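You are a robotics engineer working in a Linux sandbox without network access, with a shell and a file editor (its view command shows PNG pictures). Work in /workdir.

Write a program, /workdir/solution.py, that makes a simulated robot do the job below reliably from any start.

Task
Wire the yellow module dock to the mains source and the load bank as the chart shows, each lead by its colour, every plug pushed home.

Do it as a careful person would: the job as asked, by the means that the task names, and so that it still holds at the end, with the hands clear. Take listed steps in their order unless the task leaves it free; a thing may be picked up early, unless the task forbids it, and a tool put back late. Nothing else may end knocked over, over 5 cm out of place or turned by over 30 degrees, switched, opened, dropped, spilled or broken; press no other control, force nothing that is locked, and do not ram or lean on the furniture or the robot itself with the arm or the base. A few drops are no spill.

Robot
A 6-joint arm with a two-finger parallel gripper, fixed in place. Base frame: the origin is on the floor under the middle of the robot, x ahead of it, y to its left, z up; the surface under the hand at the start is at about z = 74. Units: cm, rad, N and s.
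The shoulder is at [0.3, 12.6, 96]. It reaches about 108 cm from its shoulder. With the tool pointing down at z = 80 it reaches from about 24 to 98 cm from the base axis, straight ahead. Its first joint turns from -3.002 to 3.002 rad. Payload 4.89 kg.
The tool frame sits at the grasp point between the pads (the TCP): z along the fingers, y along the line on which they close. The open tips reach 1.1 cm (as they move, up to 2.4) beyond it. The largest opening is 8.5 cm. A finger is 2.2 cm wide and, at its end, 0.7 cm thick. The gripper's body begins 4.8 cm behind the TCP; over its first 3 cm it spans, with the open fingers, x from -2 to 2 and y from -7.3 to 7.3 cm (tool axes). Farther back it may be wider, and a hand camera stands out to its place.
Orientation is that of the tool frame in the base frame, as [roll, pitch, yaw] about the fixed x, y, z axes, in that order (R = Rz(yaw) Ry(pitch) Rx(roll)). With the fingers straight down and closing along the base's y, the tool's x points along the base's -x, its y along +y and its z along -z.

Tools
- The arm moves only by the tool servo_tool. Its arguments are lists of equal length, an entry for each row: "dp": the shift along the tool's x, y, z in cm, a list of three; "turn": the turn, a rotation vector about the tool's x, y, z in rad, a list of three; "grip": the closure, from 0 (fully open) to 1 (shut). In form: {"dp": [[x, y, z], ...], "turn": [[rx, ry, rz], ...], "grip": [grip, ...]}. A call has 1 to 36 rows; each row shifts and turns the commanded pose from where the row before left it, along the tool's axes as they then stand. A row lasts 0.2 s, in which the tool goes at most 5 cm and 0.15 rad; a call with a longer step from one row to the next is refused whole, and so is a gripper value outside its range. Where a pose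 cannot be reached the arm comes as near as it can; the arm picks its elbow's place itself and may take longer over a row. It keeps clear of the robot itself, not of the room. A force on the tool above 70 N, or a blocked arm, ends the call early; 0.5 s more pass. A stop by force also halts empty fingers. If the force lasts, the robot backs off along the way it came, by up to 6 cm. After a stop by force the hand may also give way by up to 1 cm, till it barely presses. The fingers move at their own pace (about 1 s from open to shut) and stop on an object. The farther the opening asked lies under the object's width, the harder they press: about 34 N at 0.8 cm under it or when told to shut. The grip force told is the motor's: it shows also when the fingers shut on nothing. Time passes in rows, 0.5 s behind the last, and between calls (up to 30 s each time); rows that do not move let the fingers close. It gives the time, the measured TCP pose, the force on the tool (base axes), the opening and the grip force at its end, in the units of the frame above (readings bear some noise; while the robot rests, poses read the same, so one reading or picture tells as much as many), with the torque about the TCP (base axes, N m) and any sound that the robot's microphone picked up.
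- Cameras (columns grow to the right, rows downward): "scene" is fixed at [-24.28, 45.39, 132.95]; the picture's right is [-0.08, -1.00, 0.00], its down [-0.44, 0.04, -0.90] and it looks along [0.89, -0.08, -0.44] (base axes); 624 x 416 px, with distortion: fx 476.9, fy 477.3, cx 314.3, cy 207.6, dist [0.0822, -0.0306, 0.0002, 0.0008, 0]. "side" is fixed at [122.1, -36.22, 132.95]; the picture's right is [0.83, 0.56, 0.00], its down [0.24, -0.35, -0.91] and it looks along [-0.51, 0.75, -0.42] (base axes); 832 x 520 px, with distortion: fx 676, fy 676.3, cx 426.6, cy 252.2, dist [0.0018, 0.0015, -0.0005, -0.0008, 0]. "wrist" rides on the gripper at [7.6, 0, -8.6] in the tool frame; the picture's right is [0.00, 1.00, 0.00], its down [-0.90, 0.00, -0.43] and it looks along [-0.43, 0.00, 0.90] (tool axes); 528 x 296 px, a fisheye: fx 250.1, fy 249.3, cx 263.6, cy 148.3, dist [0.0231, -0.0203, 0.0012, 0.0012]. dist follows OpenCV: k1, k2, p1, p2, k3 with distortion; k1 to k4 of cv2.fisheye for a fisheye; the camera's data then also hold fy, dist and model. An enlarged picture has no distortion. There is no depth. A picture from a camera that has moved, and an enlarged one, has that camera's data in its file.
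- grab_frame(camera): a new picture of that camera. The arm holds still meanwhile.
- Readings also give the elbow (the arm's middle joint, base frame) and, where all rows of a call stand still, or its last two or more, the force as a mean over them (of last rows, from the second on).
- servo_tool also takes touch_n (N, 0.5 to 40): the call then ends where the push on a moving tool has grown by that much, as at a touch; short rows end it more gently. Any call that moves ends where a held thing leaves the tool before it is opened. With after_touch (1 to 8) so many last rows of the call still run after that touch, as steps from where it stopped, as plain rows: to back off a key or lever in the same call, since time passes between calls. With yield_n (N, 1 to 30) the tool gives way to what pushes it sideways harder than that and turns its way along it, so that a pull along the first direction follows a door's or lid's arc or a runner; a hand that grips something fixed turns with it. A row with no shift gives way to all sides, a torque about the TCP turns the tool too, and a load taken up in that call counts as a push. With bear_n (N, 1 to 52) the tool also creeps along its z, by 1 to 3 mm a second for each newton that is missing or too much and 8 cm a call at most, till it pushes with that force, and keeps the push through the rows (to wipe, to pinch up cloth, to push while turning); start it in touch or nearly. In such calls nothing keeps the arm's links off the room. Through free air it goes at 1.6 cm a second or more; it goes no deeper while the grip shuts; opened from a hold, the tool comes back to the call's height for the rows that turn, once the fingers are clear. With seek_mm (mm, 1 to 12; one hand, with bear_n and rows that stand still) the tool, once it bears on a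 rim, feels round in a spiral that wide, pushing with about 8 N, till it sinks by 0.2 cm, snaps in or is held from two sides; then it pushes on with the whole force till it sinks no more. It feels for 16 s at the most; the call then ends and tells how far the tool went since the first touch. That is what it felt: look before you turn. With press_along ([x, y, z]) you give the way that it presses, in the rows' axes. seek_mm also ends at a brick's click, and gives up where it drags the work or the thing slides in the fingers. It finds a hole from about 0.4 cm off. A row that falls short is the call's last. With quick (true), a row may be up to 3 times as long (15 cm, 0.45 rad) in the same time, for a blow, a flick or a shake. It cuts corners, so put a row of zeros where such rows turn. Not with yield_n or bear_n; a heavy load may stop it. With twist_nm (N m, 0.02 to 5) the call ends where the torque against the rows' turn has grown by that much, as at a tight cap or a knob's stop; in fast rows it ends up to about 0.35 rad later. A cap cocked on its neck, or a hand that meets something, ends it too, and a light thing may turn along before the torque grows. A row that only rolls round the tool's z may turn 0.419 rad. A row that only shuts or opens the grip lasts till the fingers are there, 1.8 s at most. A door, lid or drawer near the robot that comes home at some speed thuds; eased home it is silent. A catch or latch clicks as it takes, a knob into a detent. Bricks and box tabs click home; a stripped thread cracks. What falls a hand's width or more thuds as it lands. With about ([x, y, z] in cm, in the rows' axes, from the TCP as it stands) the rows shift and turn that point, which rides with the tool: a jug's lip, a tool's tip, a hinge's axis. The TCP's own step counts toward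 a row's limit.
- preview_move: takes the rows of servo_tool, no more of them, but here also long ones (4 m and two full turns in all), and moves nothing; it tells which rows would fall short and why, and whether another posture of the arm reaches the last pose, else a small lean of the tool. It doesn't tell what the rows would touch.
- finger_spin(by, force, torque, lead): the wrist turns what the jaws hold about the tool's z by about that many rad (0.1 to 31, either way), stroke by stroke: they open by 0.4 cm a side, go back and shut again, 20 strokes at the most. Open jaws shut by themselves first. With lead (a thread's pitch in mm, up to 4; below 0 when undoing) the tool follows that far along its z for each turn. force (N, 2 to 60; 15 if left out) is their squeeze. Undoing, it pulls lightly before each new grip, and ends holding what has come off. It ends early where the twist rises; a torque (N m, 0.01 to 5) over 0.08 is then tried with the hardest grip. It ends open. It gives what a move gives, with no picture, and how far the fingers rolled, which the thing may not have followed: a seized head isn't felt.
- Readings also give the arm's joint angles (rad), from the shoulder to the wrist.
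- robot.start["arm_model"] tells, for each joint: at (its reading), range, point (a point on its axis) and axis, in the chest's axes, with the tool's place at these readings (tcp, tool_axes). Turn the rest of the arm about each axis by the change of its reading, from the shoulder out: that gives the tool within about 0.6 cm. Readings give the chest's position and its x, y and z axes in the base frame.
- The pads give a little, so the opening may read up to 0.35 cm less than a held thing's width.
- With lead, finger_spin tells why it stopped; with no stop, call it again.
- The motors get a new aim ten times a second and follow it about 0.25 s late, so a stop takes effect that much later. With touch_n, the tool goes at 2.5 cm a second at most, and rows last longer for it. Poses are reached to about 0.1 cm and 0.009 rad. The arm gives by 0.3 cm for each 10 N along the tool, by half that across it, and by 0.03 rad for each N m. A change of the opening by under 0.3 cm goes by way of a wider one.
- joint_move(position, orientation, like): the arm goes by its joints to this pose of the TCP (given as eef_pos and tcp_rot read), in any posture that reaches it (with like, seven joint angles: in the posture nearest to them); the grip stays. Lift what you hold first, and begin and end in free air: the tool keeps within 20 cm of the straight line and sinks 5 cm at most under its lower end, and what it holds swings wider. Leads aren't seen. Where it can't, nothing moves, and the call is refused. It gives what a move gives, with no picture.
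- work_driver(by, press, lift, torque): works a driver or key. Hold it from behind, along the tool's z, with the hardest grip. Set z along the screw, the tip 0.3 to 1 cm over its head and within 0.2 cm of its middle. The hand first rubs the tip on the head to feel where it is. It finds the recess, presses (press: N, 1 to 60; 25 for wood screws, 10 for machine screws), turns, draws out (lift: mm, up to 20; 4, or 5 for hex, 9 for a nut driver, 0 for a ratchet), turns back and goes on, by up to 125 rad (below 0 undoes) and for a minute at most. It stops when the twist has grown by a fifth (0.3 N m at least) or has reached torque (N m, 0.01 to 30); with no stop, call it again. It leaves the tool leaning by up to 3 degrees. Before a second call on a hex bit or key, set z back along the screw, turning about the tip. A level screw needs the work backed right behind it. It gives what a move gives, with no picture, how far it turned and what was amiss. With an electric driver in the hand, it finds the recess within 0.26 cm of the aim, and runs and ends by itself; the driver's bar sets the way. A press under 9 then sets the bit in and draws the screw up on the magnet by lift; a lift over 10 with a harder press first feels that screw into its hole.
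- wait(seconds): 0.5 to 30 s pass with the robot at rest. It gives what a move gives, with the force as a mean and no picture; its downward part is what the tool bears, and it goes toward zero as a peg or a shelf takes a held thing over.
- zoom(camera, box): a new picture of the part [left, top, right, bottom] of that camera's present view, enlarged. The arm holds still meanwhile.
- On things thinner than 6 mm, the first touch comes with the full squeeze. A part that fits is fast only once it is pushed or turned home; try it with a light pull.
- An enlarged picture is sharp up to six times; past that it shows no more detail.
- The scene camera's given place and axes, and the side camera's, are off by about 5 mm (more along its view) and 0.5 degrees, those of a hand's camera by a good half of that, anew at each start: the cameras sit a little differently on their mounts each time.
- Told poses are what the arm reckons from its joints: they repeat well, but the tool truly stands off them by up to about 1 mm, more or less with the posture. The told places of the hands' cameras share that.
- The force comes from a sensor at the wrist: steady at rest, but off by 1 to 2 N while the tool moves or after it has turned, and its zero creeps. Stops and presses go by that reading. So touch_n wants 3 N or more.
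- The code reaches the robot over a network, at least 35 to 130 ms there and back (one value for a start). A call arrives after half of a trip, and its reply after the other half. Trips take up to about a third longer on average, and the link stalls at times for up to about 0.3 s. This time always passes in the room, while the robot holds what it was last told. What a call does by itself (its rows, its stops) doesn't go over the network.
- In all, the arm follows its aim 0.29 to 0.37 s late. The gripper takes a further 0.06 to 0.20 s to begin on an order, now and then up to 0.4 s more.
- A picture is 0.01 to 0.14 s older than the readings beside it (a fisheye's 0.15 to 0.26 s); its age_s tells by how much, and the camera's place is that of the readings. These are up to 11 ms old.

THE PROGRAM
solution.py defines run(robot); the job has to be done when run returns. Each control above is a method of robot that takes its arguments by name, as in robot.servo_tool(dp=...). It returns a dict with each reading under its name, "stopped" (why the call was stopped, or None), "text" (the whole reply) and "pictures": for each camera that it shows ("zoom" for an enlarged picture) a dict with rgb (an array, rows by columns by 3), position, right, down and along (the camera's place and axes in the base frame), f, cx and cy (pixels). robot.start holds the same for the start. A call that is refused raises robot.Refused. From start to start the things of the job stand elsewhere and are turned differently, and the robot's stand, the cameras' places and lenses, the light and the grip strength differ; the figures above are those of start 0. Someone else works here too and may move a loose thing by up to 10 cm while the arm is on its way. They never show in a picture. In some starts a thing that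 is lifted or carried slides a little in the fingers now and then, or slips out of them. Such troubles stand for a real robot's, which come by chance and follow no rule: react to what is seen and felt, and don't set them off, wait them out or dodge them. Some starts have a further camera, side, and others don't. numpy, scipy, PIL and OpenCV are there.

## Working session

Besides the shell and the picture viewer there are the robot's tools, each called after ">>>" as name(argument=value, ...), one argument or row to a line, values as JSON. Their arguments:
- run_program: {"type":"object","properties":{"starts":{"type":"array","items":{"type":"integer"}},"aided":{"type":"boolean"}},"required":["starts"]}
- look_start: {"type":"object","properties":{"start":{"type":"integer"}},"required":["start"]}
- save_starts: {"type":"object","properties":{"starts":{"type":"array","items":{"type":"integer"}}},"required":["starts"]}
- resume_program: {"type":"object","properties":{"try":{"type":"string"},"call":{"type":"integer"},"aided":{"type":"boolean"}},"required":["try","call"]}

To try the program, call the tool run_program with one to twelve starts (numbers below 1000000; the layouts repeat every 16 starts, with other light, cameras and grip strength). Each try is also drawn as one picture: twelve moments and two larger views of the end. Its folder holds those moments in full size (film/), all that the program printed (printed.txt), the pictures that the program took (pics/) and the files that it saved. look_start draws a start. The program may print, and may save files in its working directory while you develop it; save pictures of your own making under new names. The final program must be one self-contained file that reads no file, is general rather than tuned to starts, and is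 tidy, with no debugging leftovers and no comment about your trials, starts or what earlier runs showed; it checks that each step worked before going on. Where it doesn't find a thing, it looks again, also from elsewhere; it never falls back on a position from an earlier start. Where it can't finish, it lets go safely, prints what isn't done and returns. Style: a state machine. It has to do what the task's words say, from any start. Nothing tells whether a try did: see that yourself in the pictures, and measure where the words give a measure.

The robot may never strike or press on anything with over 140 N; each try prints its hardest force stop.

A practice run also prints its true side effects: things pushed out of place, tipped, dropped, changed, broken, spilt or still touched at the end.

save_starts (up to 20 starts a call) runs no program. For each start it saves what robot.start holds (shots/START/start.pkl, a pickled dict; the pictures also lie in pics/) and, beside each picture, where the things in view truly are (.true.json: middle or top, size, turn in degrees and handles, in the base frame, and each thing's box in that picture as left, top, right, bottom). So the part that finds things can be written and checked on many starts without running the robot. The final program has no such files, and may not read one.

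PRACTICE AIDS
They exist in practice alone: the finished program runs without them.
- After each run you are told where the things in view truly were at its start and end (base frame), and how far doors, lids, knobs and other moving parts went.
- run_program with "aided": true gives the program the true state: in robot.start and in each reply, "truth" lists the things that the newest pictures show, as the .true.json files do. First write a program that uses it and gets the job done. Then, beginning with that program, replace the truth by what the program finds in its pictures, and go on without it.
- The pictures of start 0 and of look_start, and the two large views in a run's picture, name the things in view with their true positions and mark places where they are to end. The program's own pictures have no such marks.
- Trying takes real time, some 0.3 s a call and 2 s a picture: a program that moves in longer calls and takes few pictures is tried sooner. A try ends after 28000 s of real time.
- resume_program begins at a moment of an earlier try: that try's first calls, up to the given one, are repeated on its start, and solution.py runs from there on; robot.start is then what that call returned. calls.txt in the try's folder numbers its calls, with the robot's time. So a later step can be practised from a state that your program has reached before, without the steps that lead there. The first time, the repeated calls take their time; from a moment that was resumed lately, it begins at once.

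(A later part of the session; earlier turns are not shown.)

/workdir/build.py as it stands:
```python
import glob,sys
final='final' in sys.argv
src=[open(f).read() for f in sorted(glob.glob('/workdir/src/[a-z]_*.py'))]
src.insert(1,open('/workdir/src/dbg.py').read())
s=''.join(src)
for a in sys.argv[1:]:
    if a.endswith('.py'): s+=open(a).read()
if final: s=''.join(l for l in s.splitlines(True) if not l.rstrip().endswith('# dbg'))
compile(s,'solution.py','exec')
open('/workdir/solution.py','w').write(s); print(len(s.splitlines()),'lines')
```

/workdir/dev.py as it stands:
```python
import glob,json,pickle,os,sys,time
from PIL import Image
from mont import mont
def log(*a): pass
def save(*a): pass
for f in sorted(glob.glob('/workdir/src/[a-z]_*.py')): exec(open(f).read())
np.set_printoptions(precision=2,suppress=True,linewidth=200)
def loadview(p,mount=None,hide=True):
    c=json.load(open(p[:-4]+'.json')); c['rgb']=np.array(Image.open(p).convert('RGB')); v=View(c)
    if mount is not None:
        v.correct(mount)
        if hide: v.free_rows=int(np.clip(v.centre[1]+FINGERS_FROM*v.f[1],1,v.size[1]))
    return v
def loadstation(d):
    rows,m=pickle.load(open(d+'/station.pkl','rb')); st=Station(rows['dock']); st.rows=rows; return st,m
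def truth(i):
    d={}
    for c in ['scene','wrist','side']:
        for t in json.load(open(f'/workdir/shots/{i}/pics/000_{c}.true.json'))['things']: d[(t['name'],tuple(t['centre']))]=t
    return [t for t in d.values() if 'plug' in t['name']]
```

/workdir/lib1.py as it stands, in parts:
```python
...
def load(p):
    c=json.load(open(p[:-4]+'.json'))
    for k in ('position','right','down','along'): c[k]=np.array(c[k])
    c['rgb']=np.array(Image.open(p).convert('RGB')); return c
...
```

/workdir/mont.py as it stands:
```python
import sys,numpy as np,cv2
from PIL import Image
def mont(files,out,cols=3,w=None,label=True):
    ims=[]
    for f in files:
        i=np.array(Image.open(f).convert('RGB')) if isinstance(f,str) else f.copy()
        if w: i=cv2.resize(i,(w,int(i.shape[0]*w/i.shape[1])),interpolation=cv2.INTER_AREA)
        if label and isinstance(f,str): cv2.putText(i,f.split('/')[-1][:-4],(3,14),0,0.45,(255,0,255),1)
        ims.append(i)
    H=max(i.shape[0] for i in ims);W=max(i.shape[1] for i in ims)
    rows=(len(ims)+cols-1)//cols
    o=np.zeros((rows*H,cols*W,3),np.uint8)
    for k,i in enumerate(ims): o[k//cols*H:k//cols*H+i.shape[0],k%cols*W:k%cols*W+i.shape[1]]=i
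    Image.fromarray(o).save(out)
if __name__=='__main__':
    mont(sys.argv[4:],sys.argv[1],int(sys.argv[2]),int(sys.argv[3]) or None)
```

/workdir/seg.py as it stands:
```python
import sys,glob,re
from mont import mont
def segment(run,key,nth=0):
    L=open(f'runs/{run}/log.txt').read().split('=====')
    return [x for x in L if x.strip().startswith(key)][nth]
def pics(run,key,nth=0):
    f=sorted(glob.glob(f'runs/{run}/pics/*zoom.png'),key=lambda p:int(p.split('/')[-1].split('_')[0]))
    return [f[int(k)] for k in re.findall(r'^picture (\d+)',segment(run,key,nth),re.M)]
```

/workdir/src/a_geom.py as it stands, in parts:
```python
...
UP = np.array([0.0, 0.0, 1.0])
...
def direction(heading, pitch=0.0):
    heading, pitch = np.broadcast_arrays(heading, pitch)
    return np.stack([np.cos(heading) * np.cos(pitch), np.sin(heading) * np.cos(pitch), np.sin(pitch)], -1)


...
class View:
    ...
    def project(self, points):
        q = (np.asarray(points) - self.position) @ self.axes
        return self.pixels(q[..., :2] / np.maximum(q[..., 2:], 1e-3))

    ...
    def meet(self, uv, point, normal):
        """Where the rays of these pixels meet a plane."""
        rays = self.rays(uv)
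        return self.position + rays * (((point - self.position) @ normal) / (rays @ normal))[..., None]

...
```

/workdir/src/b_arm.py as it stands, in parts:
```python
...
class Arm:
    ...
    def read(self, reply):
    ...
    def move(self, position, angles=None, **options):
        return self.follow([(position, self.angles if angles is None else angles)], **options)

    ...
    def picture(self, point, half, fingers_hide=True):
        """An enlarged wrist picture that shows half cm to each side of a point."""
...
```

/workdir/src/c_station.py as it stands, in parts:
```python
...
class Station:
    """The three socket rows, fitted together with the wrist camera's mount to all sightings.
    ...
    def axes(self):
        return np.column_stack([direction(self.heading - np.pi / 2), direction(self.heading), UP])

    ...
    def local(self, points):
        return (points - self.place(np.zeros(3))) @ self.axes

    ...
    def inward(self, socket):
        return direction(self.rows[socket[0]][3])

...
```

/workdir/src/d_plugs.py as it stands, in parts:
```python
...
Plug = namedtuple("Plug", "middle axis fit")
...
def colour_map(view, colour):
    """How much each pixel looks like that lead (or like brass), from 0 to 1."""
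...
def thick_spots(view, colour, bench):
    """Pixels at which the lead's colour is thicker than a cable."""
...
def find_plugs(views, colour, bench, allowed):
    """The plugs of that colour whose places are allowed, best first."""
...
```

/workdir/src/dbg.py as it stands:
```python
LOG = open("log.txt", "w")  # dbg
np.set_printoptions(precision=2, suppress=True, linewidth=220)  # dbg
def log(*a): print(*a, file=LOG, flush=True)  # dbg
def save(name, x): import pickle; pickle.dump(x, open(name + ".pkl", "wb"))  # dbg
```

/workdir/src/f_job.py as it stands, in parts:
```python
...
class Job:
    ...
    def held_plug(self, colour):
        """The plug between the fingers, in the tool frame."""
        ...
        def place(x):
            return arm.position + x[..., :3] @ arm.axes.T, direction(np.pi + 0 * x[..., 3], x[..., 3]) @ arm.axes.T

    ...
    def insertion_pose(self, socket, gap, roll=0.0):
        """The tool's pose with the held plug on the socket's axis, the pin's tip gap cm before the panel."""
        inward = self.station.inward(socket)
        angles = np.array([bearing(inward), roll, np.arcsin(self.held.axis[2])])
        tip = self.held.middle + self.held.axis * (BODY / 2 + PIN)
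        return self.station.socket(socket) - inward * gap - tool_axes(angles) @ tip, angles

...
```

View /workdir/pics/m.png

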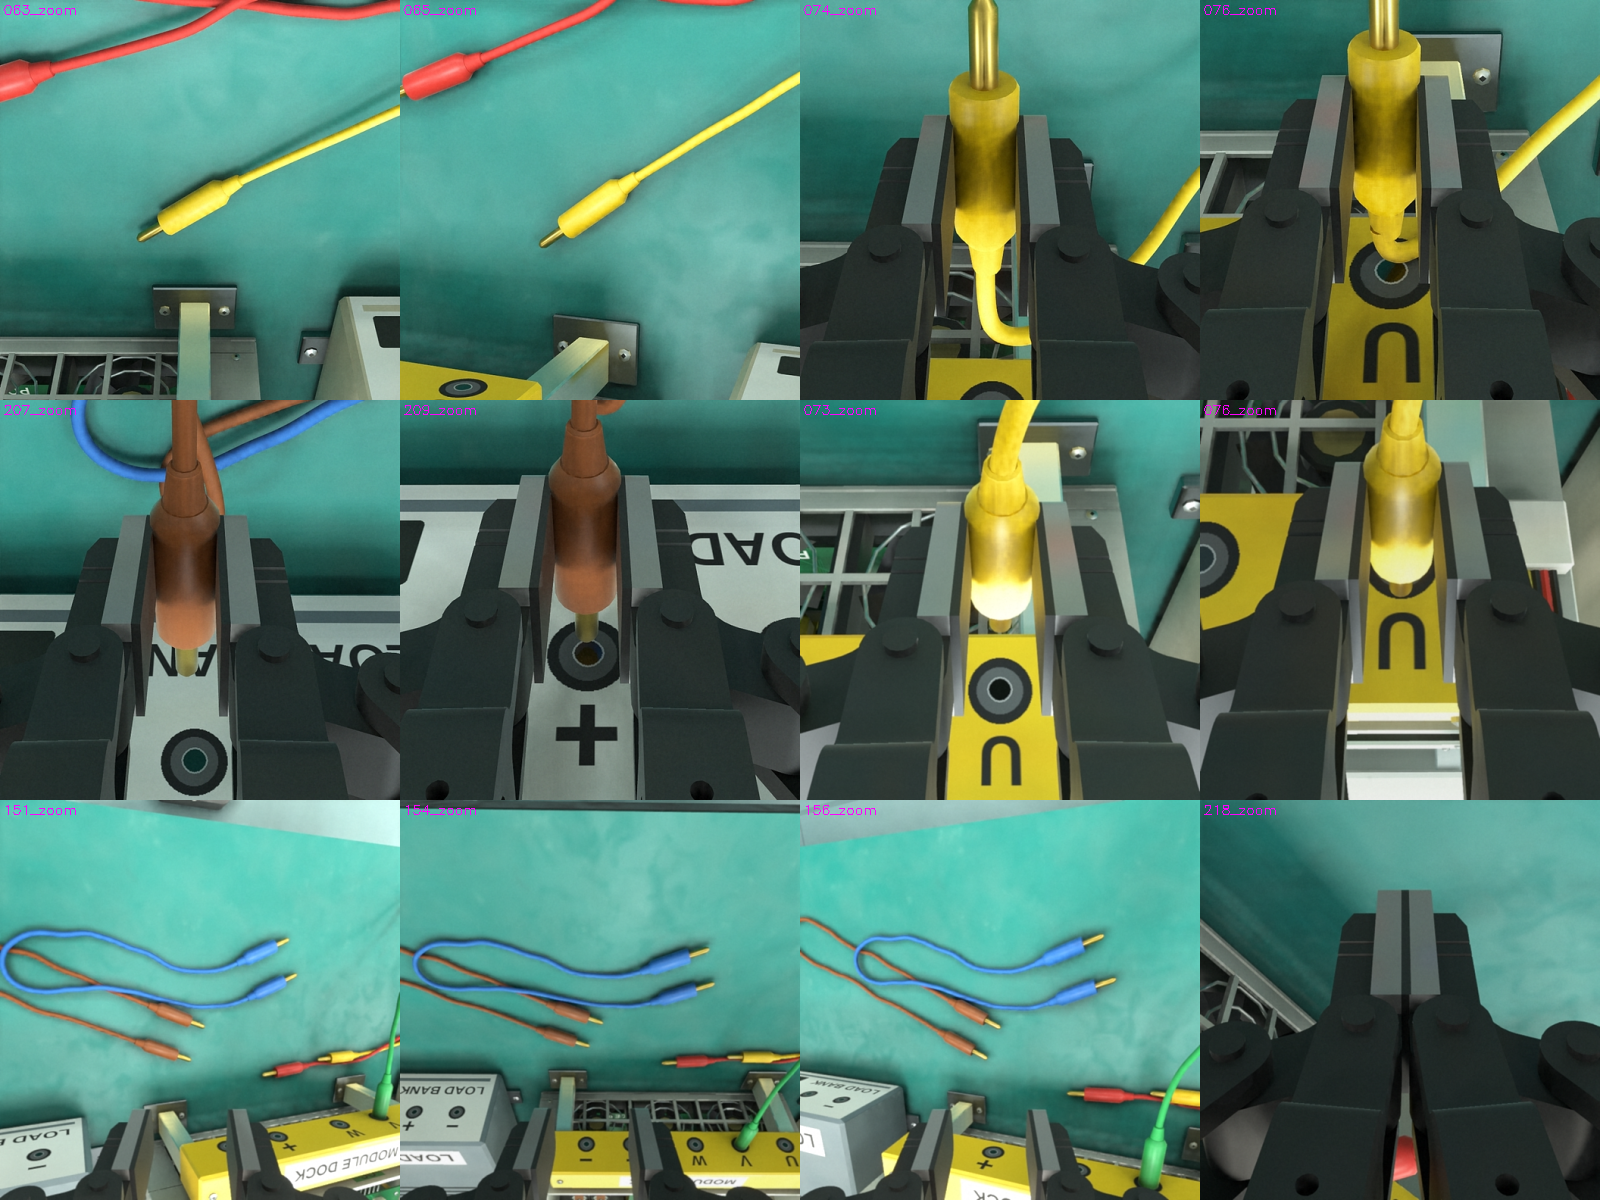

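```bash
cd /workdir && sed -n 36,48p runs/010_start0/calls.txt | cut -c1-150; grep -n -B3 -A6 "^held" runs/010_start0/log.txt | head -12 | cut -c1-150
cat > x1.py <<'EOF'

def resume(robot, run, start):
    import pickle
    s0 = pickle.load(open(f'/workdir/shots/{start%16}/start.pkl', 'rb'))
    class R:
        Refused = robot.Refused
        def __getattr__(self, k): return getattr(robot, k)
    r = R(); r.start = dict(s0); r.start.update({k: v for k, v in robot.start.items() if k not in ('pictures', 'chest position')})
    job = Job(r)
    rows, m = pickle.load(open(f'/workdir/runs/{run}/station.pkl', 'rb'))
    job.station = Station(rows['dock']); job.station.rows = rows; job.arm.mount = m
    return job
EOF
cat > x2.py <<'EOF'

def run(robot):
    job = resume(robot, '010_start0', 0); arm = job.arm; st = job.station; arm.opening = 0
    job.held = Plug(np.array([-0.4, -0.11, 2.18]), direction(np.pi, 0.18), 1)
    socket = ('source', 'U'); inward = st.inward(socket)
    def depth(): return (arm.position - job.insertion_pose(socket, 0)[0]) @ inward
    for ds, dz in [(0,0),(0.15,0),(-0.15,0),(0.25,0),(-0.25,0),(0.35,0),(-0.35,0),(0,0.15),(0,-0.15),(0,0.25),(0,-0.25),(0,0.35),(0,-0.35),(0,0.45),(0,-0.45)]:
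        off = st.axes @ [ds, 0, dz]
        p, a = job.insertion_pose(socket, 0.6); arm.move(p + off, a); arm.move(p + off, a)
        e = (arm.position - p) @ st.axes
        arm.move(job.insertion_pose(socket, -1.0)[0] + off, a, touch_n=12, step=0.15)
        print(ds, dz, e, 'depth %.2f' % depth(), (arm.position - p) @ st.axes, arm.force @ st.axes, bool(arm.stopped))
        arm.move(p + off, a)
    for ds, dz in [(0, 0.7), (0.3, -0.9)]:
        off = st.axes @ [ds, 0, dz]
        p, a = job.insertion_pose(socket, 0.3); arm.move(p + off, a); arm.heard = ''
        r = robot.servo_tool(dp=[[0,0,0]]*3, turn=[[0,0,0]]*3, grip=[1]*3, bear_n=18, seek_mm=12, press_along=(arm.axes.T @ inward).tolist())
        arm.read(r); print(r['text'][:600]); print('depth', depth(), (arm.position - p) @ st.axes, arm.heard)
        arm.picture(arm.position + arm.axes @ [-1.0, 0, 1.6], 4.2)
        for k in range(8):
            arm.read(robot.servo_tool(dp=[(arm.axes.T @ inward * -0.15).tolist()] + [[0,0,0]]*3, turn=[[0,0,0]]*4, grip=[1]*4)); print('%.2f %.1f' % (depth(), arm.force @ inward), end=' | ')
        print(arm.heard)
        arm.move(arm.position - inward * 2)
        job.held_plug('yellow')
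EOF
python3 build.py x1.py x2.py
```

```text
36 66.9 s zoom
37 70.3 s servo_tool
38 72.5 s servo_tool
39 74.0 s servo_tool
40 77.7 s servo_tool
41 77.9 s zoom
42 80.7 s servo_tool
43 80.8 s zoom
44 83.5 s servo_tool
45 83.7 s zoom
46 87.7 s servo_tool
47 87.8 s zoom
48 90.6 s servo_tool
39-width 1.48
40-move 65.0 [31.63 60.49 83.87] [0.79 0.   0.2 ] err [-0.04  0.03 -0.02] F [ 3.42 -7.75 -5.75] w 1.48  
41-picture 14
42:held [-0.51 -0.    2.16  0.2 ] [-0.36 -0.09  2.14  0.19] [-0.4  -0.11  2.18  0.18] fit 0.83
43-move 66.8 [34.76 63.78 83.92] [0.79 0.   0.18] err [-0.02 -0.03 -0.  ] F [ 3.37 -7.41 -5.15] w 1.48  
44-picture 15
45-move 70.3 [37.02 66.04 83.92] [0.79 0.   0.18] err [-0.42 -0.39 -0.08] F [-12.85 -12.93   0.98] w 1.48 snap 
46-pushed yellow ('source', 'U') short -0.02 snap
47-move 72.5 [36.6  65.65 83.84] [0.79 0.   0.18] err [0.51 0.41 0.1 ] F [-0.41 -0.02  0.03] w 2.96 snap 
48-move 74.0 [36.29 65.2  89.82] [0.79 0.   0.18] err [-0.07  0.01 -0.05] F [-0.4  -0.57 -0.22] w 2.96 snap 
--
70-width 1.48
900 lines
```

>>> resume_program(
  try="010_start0",
  call=36,
)

```text
start 0: the program ran to its end; ended at 230 s after 86 calls; force stops 0; side effects: lt yellow a is still touched; picture: runs/011_start0/film.png
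truly, at the start (base frame, cm): yellow power lead middle [42.4, 56.1, 74.3]; yellow test plug middle [52.5, 42.9, 74.7], turned -131.0 degrees; yellow test plug middle [55.6, 46.2, 74.7], turned -121.0 degrees; green power lead middle [35.2, 38.4, 74.3]; green test plug middle [43.9, 24.0, 74.7], turned -143.0 degrees; green test plug middle [47.3, 26.7, 74.7], turned -142.0 degrees; red power lead middle [39.0, 41.5, 74.7]; red test plug middle [49.9, 29.4, 74.7], turned -143.0 degrees; red test plug middle [53.7, 33.3, 74.7], turned -119.0 degrees; brown power lead middle [77.7, 15.7, 74.3]; brown test plug middle [63.7, 25.2, 74.7], turned -133.0 degrees; brown test plug middle [66.6, 28.1, 74.7], turned -132.0 degrees; blue power lead middle [76.3, 11.5, 74.5]; blue test plug middle [60.3, 15.8, 74.7], turned 67.0 degrees; blue test plug middle [61.3, 19.5, 74.7], turned 63.0 degrees
truly, at the end (base frame, cm): yellow power lead middle [32.5, 51.1, 76.8]; yellow test plug middle [34.4, 62.5, 81.7], turned -19.0 degrees; yellow test plug middle [51.8, 44.7, 74.8], turned -100.0 degrees; green power lead middle [35.2, 38.4, 74.3]; green test plug middle [43.9, 24.0, 74.7], turned -143.0 degrees; green test plug middle [47.3, 26.7, 74.7], turned -142.0 degrees; red power lead middle [39.0, 41.5, 74.7]; red test plug middle [49.9, 29.4, 74.7], turned -143.0 degrees; red test plug middle [53.7, 33.3, 74.7], turned -119.0 degrees; brown power lead middle [77.7, 15.7, 74.3]; brown test plug middle [63.7, 25.2, 74.7], turned -133.0 degrees; brown test plug middle [66.6, 28.1, 74.7], turned -132.0 degrees; blue power lead middle [76.3, 11.5, 74.5]; blue test plug middle [60.3, 15.8, 74.7], turned 67.0 degrees; blue test plug middle [61.3, 19.5, 74.7], turned 63.0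 degrees
68 -0.31] False
-0.15 0 [-0.2   0.02 -0.  ] depth 0.92 [-0.06  1.52 -0.02] [ 2.56 -3.11 -0.25] False
0.25 0 [0.29 0.01 0.05] depth 0.87 [ 0.08  1.47 -0.05] [-4.74 -3.26  0.23] False
-0.25 0 [-0.21  0.03  0.05] depth 0.91 [-0.06  1.51 -0.02] [ 4.07 -2.89 -0.15] False
0.35 0 [0.37 0.04 0.05] depth -0.02 [ 0.34  0.58 -0.01] [ 0.35 -0.5  -0.2 ] True
-0.35 0 [-0.38 -0.01  0.07] depth -0.02 [-0.3   0.58 -0.04] [-0.  -1.7 -0.8] True
0 0.15 [0.08 0.02 0.15] depth 0.85 [0.01 1.45 0.03] [ 1.89 -3.72 -3.64] False
0 -0.15 [ 0.01 -0.   -0.22] depth 0.97 [-0.01  1.57  0.01] [-0.34 -3.56  1.53] False
0 0.25 [0.03 0.   0.26] depth 0.78 [0.02 1.38 0.07] [-0.3  -6.05 -4.1 ] False
0 -0.25 [-0.02  0.   -0.27] depth -0.02 [ 0.03  0.58 -0.18] [-0.   -1.41 -0.2 ] True
0 0.35 [-0.01 -0.05  0.31] depth 0.82 [0.01 1.42 0.18] [ 0.68 -8.66 -3.4 ] False
0 -0.35 [ 0.06  0.02 -0.34] depth -0.01 [ 0.05  0.59 -0.38] [ 0.21 -0.5  -0.4 ] True
0 0.45 [ 0.01 -0.03  0.45] depth 0.82 [0.01 1.42 0.23] [ 0.35 -9.69 -1.9 ] False
0 -0.45 [-0.07  0.02 -0.39] depth -0.02 [ 0.02  0.58 -0.43] [-0.21 -1.63 -0.8 ] True
time_s: 182.6
eef_pos: [36.05, 65.22, 84.53]
tcp_rot: [-3.123, 0.077, -2.365]
force: [-2.5, -1.4, -0.8]
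mean force: [-7.08, -6.71, 0.8]
wrist_torque: [0.01, -0.24, 0.0]
grip_width: 1.48
finger_force: 33.7
joint angles: [0.963, 0.665, 0.0, 1.487, 2.222, 1.604, 0.185]
elbow: [20.4, 21.9, 129.41]
joints allow a turn about the tool's z of: [2.793, -3.142]
the tool went since the first touch: [0.91, 0.97, -0.05]
chest position: [-0.0, 0.02, 96.0]
chest axes: [[1.0, 0.0, 0.0], [0.0, 1.0, 0.0], [0.0, 0.0, 1.0]]
stopped in row 3: it sank and bears again, or is held from two sides; the commanded pose i
depth 1.3329809166711215 [-0.11  1.63  0.61] 
1.30 2.8 | 1.23 5.1 | 1.18 7.4 | 1.04 9.4 | 0.76 4.7 | 0.44 0.3 | 0.29 0.0 | 0.13 0.3 | 
time_s: 215.8
eef_pos: [35.51, 63.88, 83.64]
tcp_rot: [-3.142, 0.172, -2.349]
force: [-8.7, -3.4, -0.9]
mean force: [-5.98, -4.97, -0.43]
wrist_torque: [-0.12, 0.11, 0.13]
grip_width: 1.48
finger_force: 34.1
joint angles: [0.956, 0.625, 0.0, 1.628, 2.423, 1.599, 0.161]
elbow: [19.82, 20.68, 130.52]
joints allow a turn about the tool's z of: [2.793, -3.142]
the tool went since the first touch: [0.1, -0.08, 0.61]
chest position: [-0.02, 0.01, 96.0]
chest axes: [[1.0, 0.0, 0.0002], [0.0, 1.0, 0.0001], [-0.0002, -0.0001, 1.0]]
depth 0.0030095410005830524 [ 0.46  0.3  -0.28] 
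0.01 -4.0 | -0.00 -2.6 | -0.11 0.3 | -0.29 0.2 | -0.45 0.3 | -0.58 0.2 | -0.75 0.4 | -0.96 0.1 |
```

```bash
cd /workdir && cat > t12.py <<'EOF'
from dev import *
from seg import *
st,m=loadstation('runs/010_start2'); vs=[loadview(p,m) for p in pics('010_start2','brown')[:3]]
ims=[]
for v in vs:
    print(thick_spots(v,'brown',st.bench))
v=vs[1]; 
for im in [v.rgb,np.dstack([colour_map(v,'brown')*255]*3).astype(np.uint8),np.dstack([colour_map(v,'brass')*255]*3).astype(np.uint8)]:
    ims.append(cv2.resize(im[230:350,160:280],(400,400),interpolation=cv2.INTER_NEAREST))
print(v.maps['hsv'][282:298,235].T)
st,m=loadstation('runs/010_start0'); v=loadview(pics('010_start0',"yellow ('dock")[1],m); u=v.project(st.place([-14,-6.7,.75])).astype(int)
for im in [v.rgb,np.dstack([colour_map(v,'yellow')*255]*3).astype(np.uint8),np.dstack([colour_map(v,'brass')*255]*3).astype(np.uint8)]:
    ims.append(cv2.resize(im[u[1]-60:u[1]+60,u[0]-60:u[0]+60],(400,400),interpolation=cv2.INTER_NEAREST))
mont(ims,'pics/m.png',3)
EOF
python3 t12.py
```

```text
[array([218., 279.]), array([240., 288.]), array([201., 326.]), array([221., 333.])]
[array([221., 278.]), array([240., 285.]), array([208., 311.]), array([225., 317.]), array([191., 305.])]
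[array([225., 279.]), array([218., 325.]), array([200., 315.]), array([206., 269.])]
[[ 23.74  23.42  23.06  22.48  22.1   21.99  22.26  23.11  26.07  37.19 106.46 158.64 166.82 169.19 169.78 169.5 ]
 [  0.5    0.5    0.49   0.48   0.47   0.49   0.52   0.54   0.49   0.33   0.16   0.34   0.45   0.49   0.5    0.5 ]
 [  0.59   0.62   0.65   0.69   0.71   0.72   0.72   0.69   0.64   0.57   0.53   0.55   0.57   0.58   0.59   0.59]]
```

View /workdir/pics/m.png

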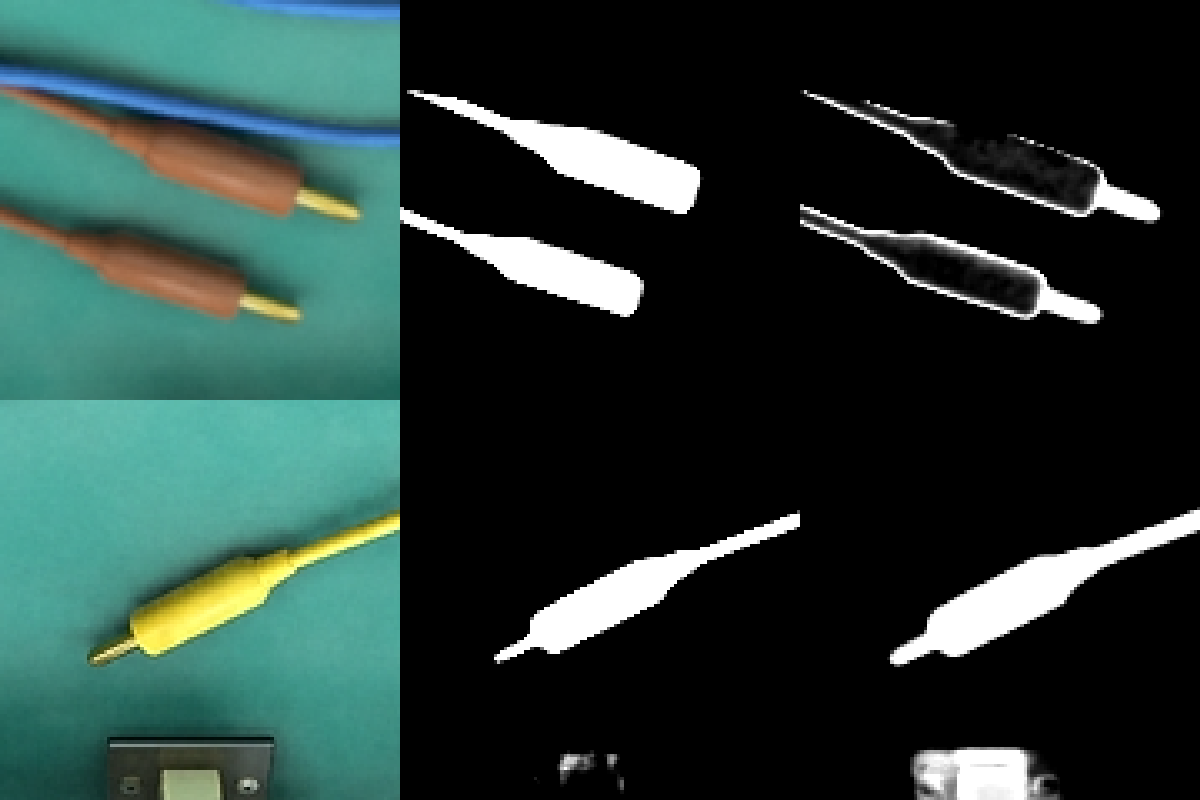

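```bash
cd /workdir && cat > t12.py <<'EOF'
from dev import *
from seg import *
st,m=loadstation('runs/010_start2'); vs=[loadview(p,m) for p in pics('010_start2','brown')[:3]]
print(find_plugs(vs,'brown',st.bench,lambda p: st.local(p)[...,1]<3.5))
print(segment('010_start2','brown'))
for v in vs: print(v.position, v.free_rows, [st.local(v.meet(p,UP*74.75,UP)) for p in thick_spots(v,'brown',st.bench)])
print(st.local(np.array([[68,30,74.7],[72,31.5,74.7]])))
EOF
python3 t12.py
```

```text
[Plug(middle=array([72.14, 31.14, 74.73]), axis=array([ 0.37, -0.93, -0.02]), fit=0.6301146610216659), Plug(middle=array([68.15, 29.53, 74.73]), axis=array([ 0.36, -0.93, -0.01]), fit=0.6123380508612501)]
 brown ('load', '+')
move 233.8 [ 73.78  24.76 102.72] [ 0.79  0.35 -0.1 ] err [-0.05 -0.08 -0.05] F [1.25 0.77 0.66] w 2.94 snap 
picture 46
move 236.6 [ 55.45  21.14 101.87] [0.79 0.   0.42] err [ 0.05 -0.06  0.11] F [-0.55  0.17  0.06] w 2.94 snap 
picture 47
move 239.4 [ 58.96  39.49 102.72] [ 0.79 -0.35 -0.1 ] err [ 0.03 -0.   -0.05] F [-0.06 -0.32  0.08] w 2.94 snap 
picture 48
plug [15.79 -6.95  0.63] [ 0.92 -0.4  -0.02] fit 0.63 1.064206571659031
plug [ 14.09 -10.91   0.63] [ 0.92 -0.4  -0.01] fit 0.61 0.0

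[ 71.07  17.96 111.84] 441 [array([ 14.91, -11.26,   0.65]), array([ 12.96, -10.38,   0.65]), array([16.57, -7.28,  0.65]), array([14.8 , -6.49,  0.65])]
[ 47.92  13.84 107.18] 441 [array([ 14.42, -11.03,   0.65]), array([ 12.72, -10.25,   0.65]), array([15.93, -7.04,  0.65]), array([14.33, -6.26,  0.65]), array([17.5 , -7.79,  0.65])]
[ 51.65  37.4  111.57] 442 [array([ 14.01, -10.92,   0.65]), array([14.87, -6.57,  0.65]), array([16.73, -7.38,  0.65]), array([ 15.89, -11.73,   0.65])]
[[ 13.65 -10.68   0.6 ]
 [ 15.43  -6.8    0.6 ]]
```

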